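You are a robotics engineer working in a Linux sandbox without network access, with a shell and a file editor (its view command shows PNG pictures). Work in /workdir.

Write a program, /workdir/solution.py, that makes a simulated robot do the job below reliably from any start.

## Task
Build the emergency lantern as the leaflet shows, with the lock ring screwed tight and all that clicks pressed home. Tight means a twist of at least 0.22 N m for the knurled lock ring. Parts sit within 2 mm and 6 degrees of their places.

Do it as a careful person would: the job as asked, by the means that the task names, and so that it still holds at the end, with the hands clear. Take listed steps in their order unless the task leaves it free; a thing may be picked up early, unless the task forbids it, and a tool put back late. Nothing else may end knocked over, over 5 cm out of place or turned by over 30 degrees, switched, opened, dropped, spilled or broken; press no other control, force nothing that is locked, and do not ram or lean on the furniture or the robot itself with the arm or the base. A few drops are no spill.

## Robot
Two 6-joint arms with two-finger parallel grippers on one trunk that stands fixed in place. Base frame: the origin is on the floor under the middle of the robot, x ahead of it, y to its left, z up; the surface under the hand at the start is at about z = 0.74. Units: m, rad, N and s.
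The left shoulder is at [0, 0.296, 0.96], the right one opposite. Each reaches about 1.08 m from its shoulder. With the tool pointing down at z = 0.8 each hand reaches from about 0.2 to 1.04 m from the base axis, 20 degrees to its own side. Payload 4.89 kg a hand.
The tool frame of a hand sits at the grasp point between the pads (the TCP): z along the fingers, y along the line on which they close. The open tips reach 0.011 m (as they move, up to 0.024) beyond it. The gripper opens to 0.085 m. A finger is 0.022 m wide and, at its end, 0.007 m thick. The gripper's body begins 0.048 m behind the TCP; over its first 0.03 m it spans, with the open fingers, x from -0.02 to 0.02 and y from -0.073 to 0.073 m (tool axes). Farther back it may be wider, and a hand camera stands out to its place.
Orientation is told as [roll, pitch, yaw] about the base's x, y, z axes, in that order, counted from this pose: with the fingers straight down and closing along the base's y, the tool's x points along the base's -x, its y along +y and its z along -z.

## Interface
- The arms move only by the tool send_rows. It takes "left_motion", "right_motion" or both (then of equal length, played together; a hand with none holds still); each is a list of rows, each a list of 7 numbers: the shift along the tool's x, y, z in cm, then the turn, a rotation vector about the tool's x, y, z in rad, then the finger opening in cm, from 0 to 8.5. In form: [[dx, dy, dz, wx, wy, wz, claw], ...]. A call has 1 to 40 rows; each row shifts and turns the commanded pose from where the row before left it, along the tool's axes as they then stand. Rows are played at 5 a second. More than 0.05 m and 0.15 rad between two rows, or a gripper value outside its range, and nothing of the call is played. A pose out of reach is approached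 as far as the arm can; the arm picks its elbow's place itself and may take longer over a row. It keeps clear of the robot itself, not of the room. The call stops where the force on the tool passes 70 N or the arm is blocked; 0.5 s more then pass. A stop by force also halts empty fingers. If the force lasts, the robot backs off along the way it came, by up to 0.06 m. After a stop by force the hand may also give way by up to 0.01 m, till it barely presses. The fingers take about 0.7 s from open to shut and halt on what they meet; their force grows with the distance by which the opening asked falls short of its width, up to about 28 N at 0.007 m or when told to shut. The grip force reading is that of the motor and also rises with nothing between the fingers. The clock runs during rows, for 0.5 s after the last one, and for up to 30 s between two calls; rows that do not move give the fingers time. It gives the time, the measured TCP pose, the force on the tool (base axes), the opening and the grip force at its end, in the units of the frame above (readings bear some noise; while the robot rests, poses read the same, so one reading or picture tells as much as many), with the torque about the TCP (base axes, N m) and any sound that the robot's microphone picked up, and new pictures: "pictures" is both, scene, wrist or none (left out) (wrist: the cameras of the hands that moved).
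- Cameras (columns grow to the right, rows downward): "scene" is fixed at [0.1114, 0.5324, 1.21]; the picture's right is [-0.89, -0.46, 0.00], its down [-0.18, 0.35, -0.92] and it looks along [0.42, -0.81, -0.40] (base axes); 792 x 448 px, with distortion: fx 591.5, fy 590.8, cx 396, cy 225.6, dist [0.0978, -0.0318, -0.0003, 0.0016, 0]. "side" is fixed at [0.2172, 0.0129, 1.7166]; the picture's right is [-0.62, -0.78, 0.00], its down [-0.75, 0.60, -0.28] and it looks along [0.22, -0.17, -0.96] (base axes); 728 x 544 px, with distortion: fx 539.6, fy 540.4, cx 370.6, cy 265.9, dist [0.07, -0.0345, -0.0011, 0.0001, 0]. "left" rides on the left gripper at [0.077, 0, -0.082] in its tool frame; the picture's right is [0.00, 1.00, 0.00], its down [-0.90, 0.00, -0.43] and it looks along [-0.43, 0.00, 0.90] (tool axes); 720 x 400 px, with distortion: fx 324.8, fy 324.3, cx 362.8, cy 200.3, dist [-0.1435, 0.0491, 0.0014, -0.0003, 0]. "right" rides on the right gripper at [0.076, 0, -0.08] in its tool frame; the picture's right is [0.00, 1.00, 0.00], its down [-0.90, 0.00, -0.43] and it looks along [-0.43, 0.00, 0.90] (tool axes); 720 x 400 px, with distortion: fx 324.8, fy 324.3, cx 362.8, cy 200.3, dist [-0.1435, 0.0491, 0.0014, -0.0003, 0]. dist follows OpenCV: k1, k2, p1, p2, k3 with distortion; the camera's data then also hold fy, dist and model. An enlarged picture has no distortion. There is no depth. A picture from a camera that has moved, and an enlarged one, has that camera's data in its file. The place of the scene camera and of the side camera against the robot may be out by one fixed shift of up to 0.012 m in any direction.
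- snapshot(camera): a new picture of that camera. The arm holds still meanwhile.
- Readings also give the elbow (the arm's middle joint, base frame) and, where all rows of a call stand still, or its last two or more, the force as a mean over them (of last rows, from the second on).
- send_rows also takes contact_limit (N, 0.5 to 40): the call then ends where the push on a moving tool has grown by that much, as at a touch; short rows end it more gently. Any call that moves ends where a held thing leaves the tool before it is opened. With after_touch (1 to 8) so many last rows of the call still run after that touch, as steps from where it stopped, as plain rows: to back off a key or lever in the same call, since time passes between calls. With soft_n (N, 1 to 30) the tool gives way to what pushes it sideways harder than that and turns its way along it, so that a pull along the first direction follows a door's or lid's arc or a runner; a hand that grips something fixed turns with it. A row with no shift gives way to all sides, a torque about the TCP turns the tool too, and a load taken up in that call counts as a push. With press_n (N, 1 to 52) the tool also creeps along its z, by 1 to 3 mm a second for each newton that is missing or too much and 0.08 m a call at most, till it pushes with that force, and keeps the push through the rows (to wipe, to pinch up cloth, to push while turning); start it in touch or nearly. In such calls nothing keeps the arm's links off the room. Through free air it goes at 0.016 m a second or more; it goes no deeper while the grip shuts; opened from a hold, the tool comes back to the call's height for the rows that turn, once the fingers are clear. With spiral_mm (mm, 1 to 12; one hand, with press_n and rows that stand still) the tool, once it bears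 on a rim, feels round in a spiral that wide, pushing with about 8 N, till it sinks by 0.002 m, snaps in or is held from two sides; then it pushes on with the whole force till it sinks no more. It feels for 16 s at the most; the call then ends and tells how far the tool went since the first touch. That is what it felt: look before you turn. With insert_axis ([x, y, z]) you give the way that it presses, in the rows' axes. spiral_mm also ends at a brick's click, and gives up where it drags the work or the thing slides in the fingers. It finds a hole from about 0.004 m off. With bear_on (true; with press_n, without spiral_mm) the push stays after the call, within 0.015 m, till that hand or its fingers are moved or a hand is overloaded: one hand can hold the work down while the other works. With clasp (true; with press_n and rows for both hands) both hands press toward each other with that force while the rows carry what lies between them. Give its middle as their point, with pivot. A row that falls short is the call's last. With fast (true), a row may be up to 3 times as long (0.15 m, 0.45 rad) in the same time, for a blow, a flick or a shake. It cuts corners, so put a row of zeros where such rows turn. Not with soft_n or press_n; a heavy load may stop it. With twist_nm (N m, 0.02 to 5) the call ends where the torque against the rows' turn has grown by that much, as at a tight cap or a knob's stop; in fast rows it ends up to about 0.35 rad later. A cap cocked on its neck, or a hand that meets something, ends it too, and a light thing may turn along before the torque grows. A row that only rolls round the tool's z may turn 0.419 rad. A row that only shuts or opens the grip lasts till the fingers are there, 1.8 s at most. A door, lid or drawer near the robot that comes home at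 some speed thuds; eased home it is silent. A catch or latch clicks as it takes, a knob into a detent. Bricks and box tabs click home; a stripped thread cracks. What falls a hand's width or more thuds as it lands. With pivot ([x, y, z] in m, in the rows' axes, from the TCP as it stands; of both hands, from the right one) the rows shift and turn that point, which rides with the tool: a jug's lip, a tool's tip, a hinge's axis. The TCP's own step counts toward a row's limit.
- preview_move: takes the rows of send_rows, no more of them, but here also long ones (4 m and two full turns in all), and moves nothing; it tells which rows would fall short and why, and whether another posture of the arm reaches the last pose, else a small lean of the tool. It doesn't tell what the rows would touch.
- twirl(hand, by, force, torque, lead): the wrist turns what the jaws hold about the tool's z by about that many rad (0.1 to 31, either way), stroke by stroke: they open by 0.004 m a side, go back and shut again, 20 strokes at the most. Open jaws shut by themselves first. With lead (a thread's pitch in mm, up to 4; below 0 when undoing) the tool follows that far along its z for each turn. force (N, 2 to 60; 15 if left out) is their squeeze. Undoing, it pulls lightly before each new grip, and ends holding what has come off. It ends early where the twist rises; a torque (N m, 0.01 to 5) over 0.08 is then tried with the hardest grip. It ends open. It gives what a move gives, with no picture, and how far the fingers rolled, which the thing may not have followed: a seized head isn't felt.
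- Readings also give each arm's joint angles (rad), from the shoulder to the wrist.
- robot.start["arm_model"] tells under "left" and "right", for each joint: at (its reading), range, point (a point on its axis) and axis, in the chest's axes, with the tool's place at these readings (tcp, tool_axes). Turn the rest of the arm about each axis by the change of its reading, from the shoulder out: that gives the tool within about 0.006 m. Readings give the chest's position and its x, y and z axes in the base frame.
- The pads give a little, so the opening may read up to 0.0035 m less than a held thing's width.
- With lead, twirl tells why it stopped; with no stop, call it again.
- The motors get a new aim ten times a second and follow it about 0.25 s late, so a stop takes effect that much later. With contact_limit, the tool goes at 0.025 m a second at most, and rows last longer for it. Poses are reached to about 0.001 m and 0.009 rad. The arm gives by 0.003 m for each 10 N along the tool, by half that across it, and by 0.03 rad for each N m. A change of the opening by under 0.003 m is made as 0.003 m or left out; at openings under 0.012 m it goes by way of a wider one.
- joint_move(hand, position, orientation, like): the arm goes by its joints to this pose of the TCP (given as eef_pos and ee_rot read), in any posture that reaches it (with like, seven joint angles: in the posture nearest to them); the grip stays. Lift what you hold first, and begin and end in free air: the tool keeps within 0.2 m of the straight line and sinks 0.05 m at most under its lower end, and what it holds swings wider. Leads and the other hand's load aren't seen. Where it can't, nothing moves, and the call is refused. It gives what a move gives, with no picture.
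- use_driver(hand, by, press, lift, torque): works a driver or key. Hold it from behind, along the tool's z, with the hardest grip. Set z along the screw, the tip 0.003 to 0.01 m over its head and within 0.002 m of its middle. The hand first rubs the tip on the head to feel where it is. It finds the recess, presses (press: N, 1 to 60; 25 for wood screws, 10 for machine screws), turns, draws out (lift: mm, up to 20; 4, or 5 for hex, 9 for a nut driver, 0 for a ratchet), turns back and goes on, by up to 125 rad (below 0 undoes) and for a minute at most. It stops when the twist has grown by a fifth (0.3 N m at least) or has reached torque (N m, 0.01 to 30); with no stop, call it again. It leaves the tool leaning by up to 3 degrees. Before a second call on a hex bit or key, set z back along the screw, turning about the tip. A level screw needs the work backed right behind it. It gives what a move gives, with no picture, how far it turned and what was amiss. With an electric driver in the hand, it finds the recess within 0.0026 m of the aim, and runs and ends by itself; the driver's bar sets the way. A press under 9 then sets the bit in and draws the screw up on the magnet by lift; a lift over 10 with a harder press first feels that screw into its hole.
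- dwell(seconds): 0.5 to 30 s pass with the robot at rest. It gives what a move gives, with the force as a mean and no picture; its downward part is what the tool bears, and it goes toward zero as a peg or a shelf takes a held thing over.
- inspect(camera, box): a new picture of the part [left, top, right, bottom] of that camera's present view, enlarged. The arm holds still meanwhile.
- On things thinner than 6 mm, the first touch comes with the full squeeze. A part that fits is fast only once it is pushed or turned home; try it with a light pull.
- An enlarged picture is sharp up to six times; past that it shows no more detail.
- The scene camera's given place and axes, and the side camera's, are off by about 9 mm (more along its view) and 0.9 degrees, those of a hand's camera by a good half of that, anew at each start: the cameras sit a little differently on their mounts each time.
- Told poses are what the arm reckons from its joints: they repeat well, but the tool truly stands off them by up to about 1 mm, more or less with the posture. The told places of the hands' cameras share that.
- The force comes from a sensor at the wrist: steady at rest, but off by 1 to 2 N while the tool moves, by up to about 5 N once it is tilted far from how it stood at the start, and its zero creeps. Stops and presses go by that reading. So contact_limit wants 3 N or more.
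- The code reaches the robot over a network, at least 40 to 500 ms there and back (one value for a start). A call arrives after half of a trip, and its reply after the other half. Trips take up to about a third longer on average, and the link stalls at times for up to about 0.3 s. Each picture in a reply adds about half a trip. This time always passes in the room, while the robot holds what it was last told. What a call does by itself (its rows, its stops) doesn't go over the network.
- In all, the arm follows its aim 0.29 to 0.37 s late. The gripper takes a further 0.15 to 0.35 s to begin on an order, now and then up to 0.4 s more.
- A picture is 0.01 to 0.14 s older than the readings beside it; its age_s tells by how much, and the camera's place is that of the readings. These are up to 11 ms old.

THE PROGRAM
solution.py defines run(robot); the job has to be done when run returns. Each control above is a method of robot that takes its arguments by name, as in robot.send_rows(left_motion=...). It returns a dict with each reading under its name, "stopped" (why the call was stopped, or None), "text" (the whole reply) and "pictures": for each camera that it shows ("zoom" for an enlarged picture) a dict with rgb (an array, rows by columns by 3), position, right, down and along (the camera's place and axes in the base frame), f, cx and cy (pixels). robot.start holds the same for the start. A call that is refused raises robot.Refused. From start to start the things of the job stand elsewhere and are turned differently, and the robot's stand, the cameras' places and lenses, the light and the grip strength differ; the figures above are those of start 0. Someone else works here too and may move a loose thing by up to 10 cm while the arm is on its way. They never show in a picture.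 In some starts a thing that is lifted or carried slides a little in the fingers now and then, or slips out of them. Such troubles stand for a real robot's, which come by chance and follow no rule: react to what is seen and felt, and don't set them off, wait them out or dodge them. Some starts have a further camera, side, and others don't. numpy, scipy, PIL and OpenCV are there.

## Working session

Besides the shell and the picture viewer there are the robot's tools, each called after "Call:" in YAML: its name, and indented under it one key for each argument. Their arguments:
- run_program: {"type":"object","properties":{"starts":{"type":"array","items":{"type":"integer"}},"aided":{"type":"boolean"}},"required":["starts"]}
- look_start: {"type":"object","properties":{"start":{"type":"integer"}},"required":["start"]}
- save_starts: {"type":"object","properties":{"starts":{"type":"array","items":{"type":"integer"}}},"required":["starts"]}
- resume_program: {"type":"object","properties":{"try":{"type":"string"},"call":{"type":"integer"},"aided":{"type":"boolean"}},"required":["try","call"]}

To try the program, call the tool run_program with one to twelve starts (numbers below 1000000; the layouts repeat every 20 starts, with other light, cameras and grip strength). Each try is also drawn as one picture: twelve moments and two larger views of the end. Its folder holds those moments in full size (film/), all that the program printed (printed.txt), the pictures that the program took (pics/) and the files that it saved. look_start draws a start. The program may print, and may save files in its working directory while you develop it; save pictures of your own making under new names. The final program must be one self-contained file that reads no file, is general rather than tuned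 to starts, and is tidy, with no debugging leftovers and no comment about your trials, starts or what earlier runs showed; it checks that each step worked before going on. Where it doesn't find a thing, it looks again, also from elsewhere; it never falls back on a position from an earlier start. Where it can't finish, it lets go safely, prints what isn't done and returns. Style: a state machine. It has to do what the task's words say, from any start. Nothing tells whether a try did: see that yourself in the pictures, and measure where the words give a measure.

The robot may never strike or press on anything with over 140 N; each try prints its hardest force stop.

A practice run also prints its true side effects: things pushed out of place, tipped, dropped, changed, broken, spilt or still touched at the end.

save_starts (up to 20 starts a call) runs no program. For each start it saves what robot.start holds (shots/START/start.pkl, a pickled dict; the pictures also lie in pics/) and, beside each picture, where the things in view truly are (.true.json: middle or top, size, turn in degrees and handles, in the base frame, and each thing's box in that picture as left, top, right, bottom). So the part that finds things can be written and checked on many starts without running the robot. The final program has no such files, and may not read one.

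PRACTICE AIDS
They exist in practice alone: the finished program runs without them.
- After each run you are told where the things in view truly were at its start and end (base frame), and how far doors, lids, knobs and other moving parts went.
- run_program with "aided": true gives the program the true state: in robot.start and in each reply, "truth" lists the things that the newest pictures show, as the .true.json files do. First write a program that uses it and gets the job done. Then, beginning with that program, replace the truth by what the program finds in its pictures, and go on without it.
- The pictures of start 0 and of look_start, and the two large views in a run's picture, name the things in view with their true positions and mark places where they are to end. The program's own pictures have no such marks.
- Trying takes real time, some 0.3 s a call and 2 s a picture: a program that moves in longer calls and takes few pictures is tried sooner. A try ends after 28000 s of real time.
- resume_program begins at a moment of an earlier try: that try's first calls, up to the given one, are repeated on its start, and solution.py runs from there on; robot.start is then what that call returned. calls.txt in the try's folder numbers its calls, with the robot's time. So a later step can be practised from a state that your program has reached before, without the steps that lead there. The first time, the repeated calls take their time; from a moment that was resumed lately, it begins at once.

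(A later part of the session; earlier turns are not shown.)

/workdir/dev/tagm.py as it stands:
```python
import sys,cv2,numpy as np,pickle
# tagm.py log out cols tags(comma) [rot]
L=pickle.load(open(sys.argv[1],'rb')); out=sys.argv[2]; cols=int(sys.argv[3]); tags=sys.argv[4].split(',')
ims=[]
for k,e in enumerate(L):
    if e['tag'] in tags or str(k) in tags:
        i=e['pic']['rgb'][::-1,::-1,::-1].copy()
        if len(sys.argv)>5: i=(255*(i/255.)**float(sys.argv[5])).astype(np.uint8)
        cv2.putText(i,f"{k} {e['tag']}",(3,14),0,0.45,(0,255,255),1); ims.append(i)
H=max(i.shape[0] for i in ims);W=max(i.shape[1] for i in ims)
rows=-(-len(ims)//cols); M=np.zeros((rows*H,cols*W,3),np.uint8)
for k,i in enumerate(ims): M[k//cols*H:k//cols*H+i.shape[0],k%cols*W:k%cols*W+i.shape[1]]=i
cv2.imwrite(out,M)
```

View /tmp/a.png

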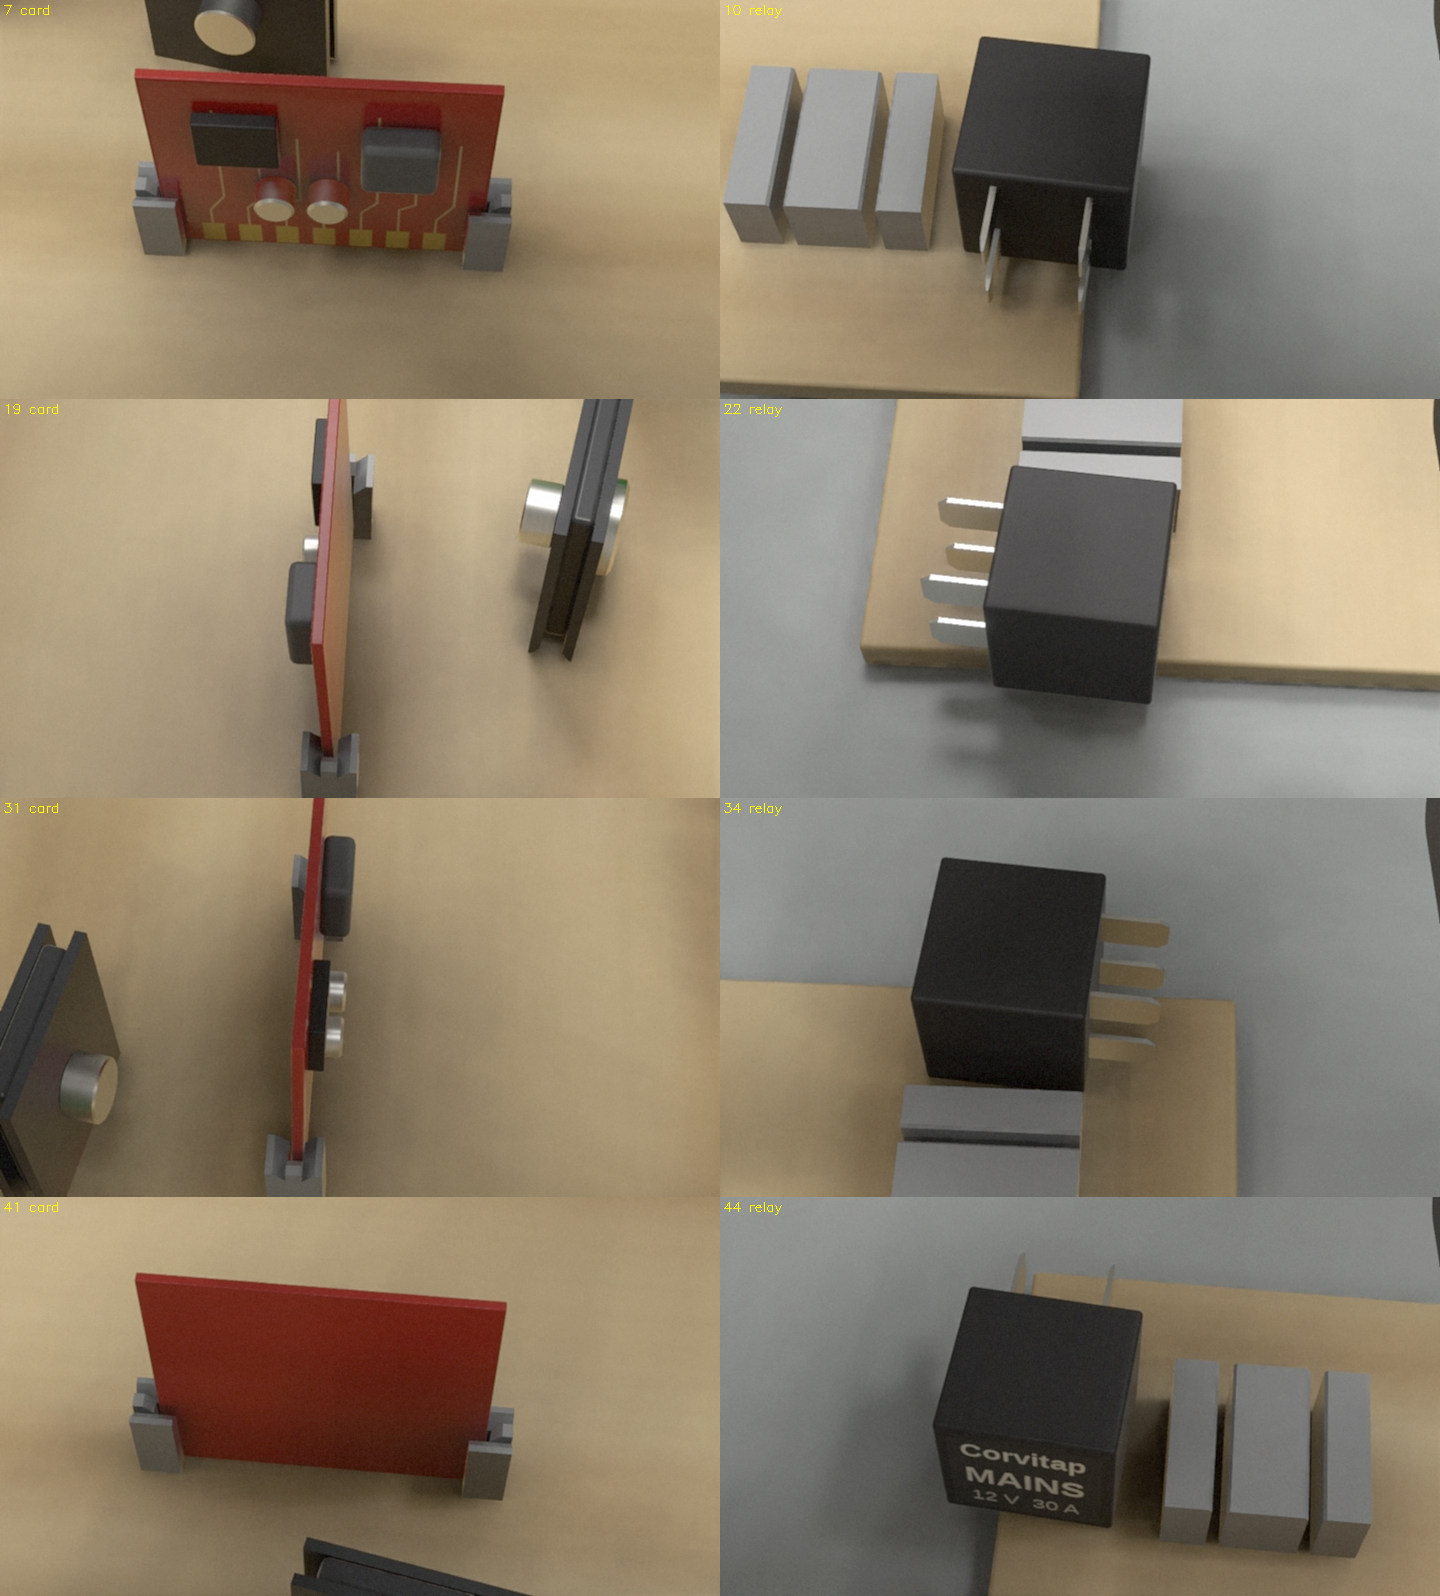

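View /tmp/b.png

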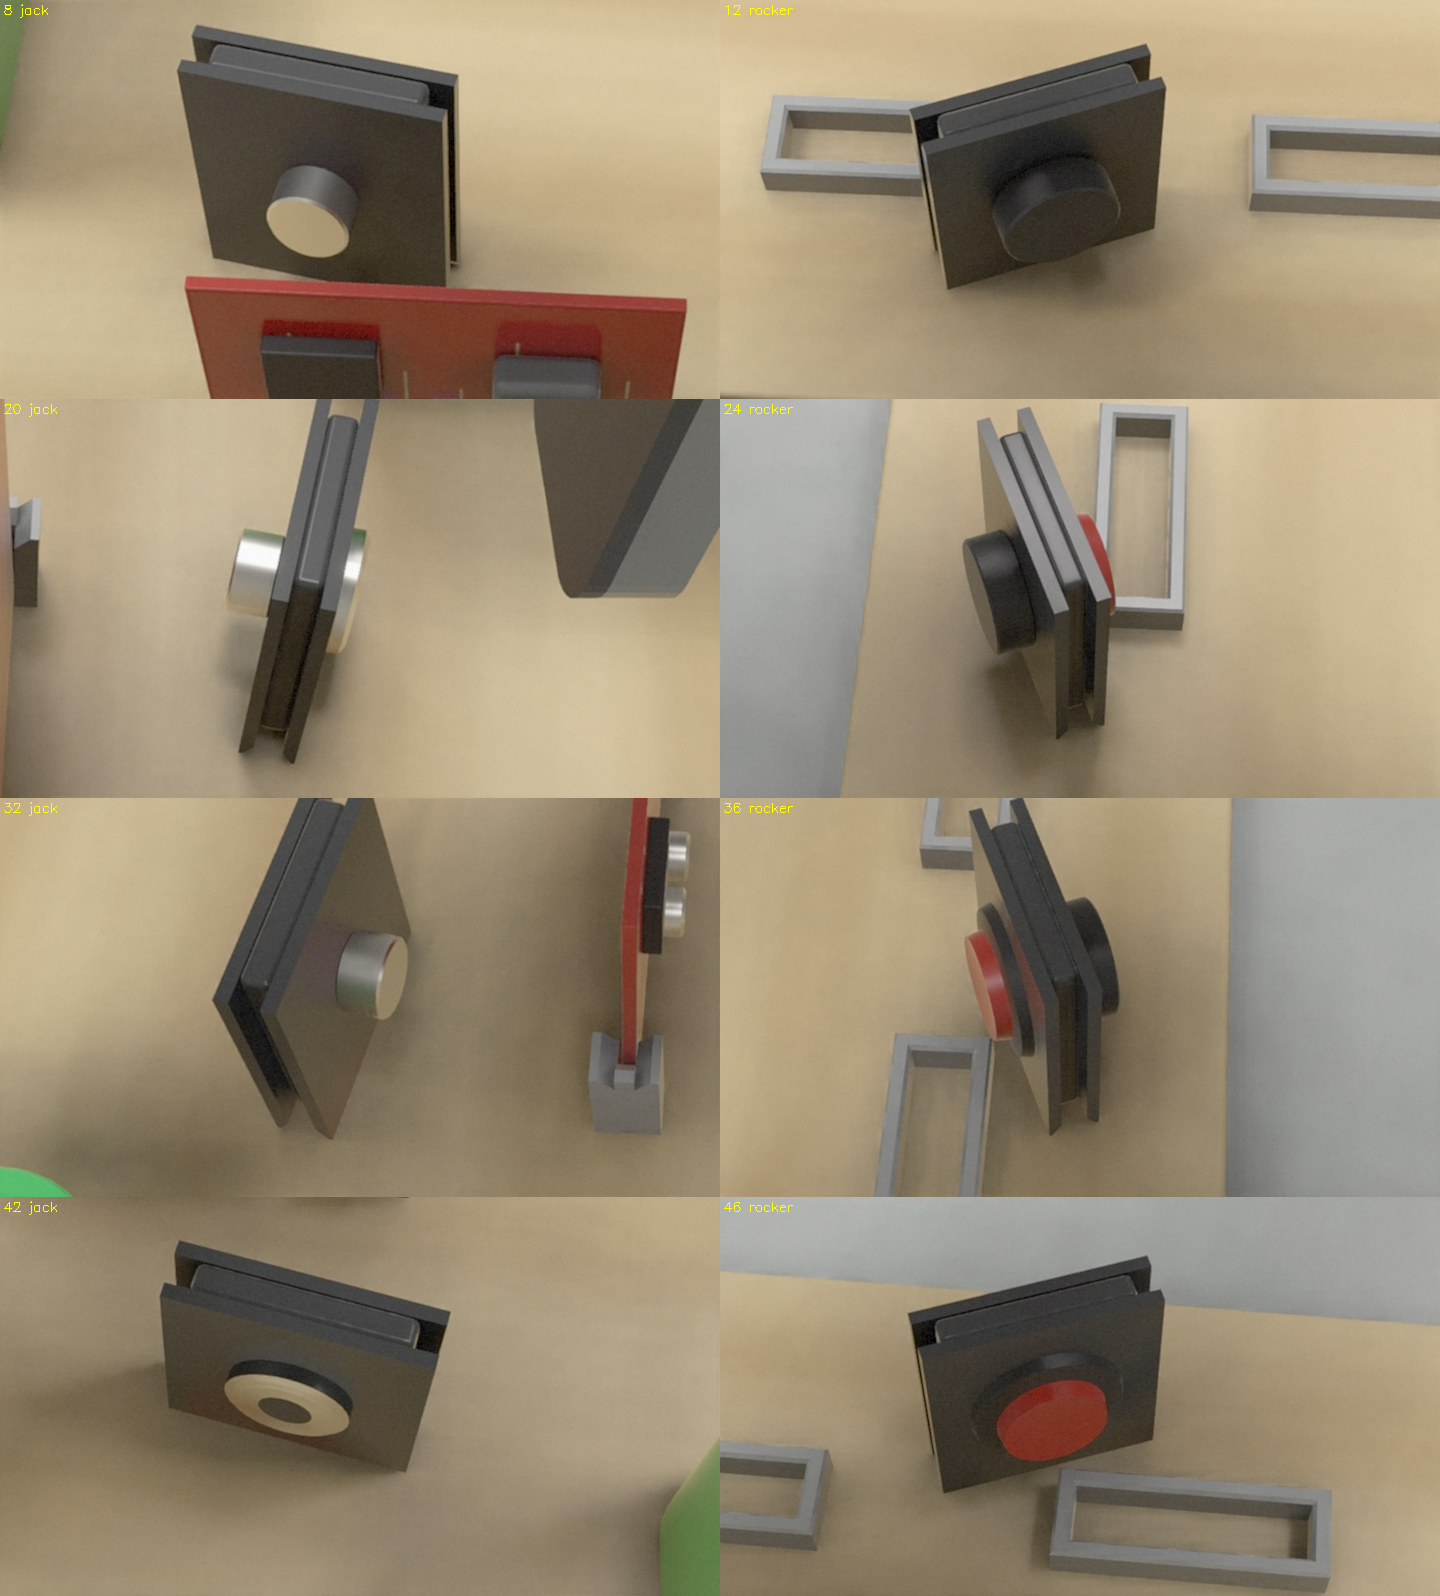

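View /tmp/c.png

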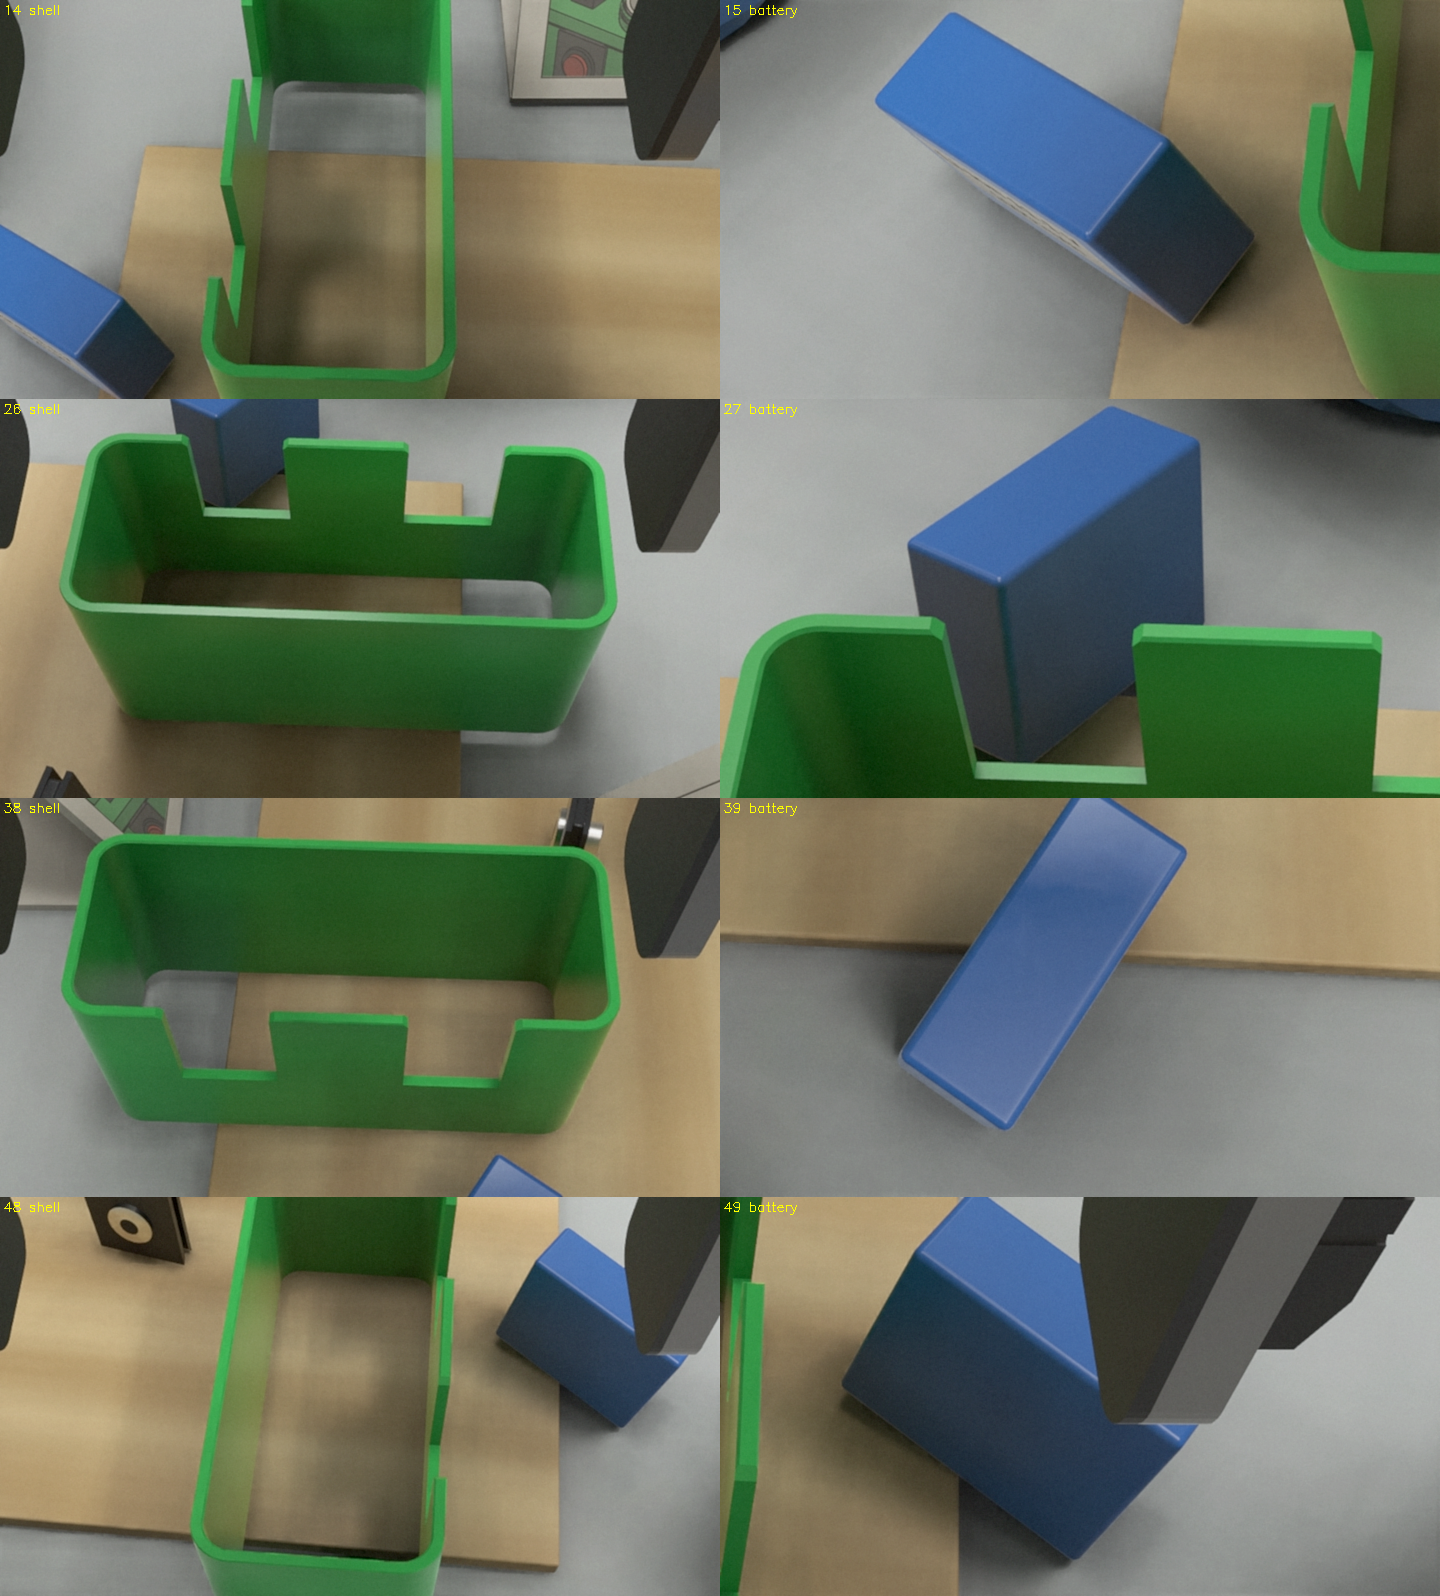

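```bash
cd /workdir; L=runs/004_start0/log.pkl; python3 dev/tagm.py $L /tmp/a.png 2 deck,ring,fuse,handle 0.7; python3 dev/tagm.py $L /tmp/b.png 2 53,54,55,64,65,66 0.8
```

```text
(no output)
```

View /tmp/a.png

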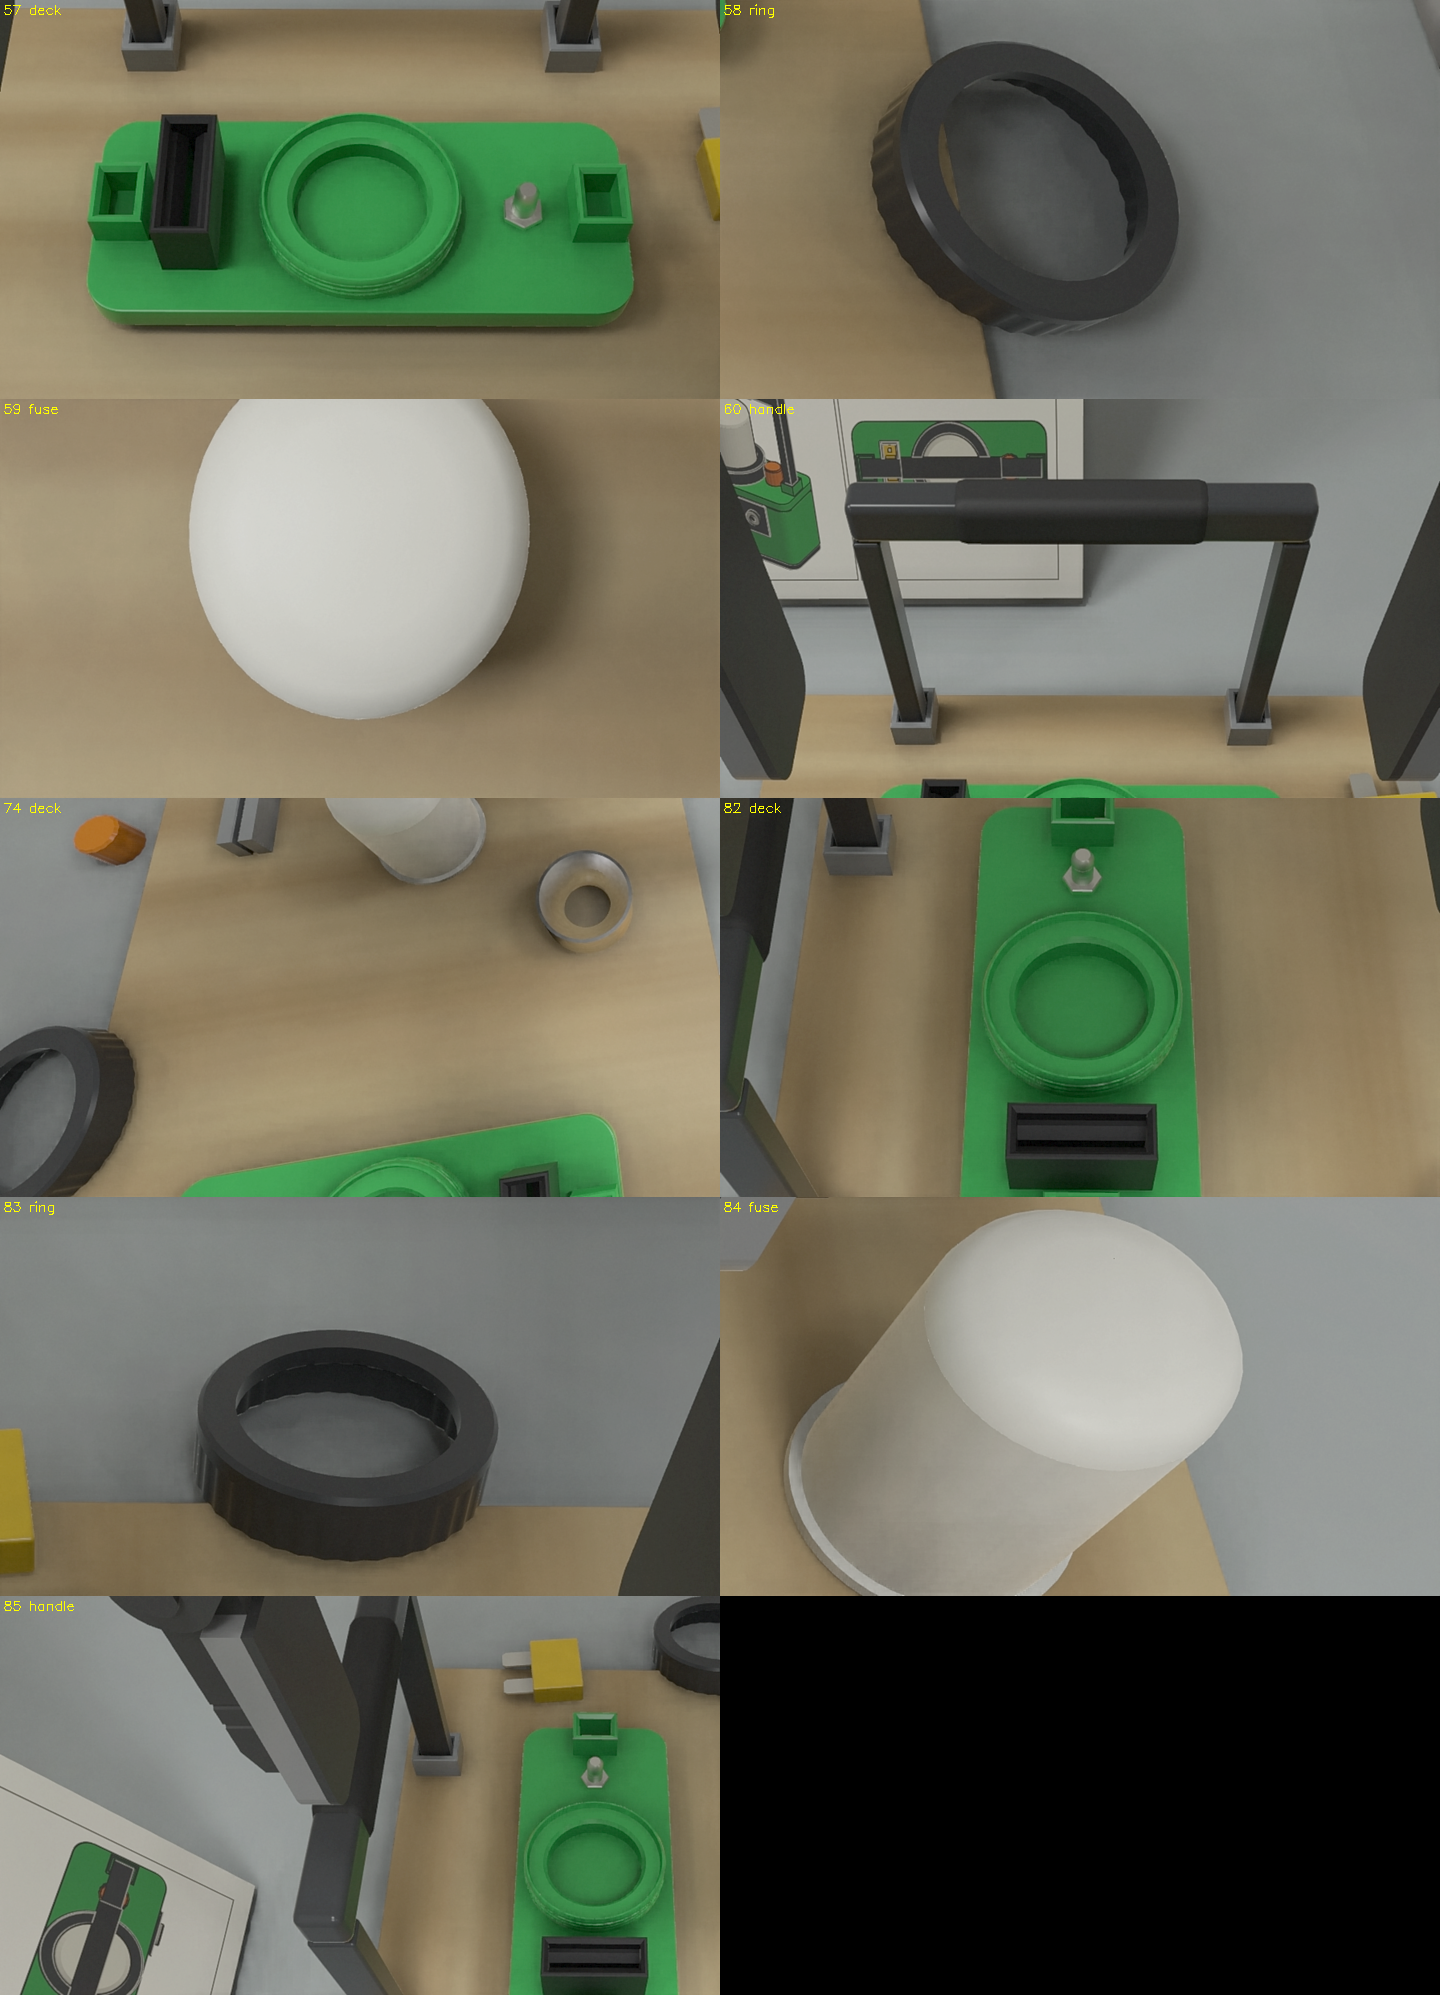

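View /tmp/b.png

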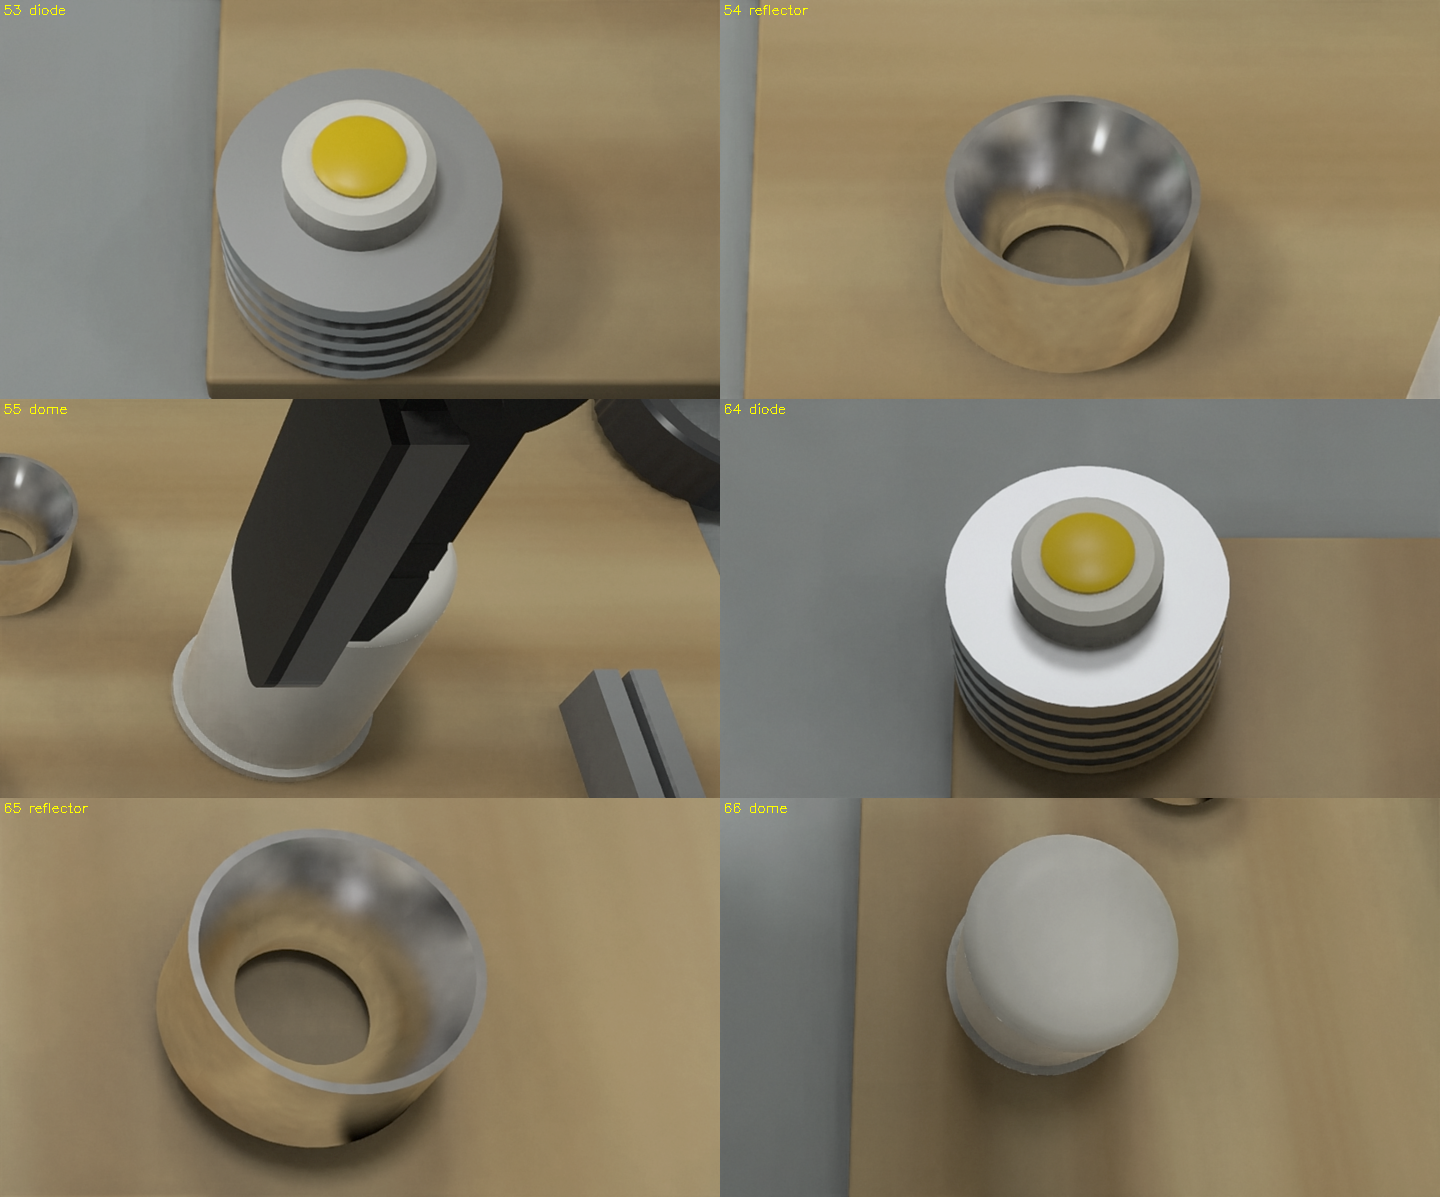

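```bash
cd /workdir; python3 - <<'E'
import cv2,numpy as np
ims=[cv2.resize(cv2.imread(f'shots/{s}/pics/000_scene.png'),(480,272),interpolation=cv2.INTER_AREA) for s in range(20)]
for k,i in enumerate(ims): cv2.putText(i,str(k),(3,16),0,0.6,(0,0,255),2)
cv2.imwrite('/tmp/a.png',np.vstack([np.hstack(ims[k:k+4]) for k in range(0,20,4)]))
ims=[cv2.resize(cv2.imread(f'shots/{s}/pics/000_right.png')[::-1,::-1],(480,267),interpolation=cv2.INTER_AREA) for s in range(20)]
for k,i in enumerate(ims): cv2.putText(i,str(k),(3,16),0,0.6,(0,0,255),2)
cv2.imwrite('/tmp/b.png',np.vstack([np.hstack(ims[k:k+4]) for k in range(0,20,4)]))
E
```

```text
(no output)
```

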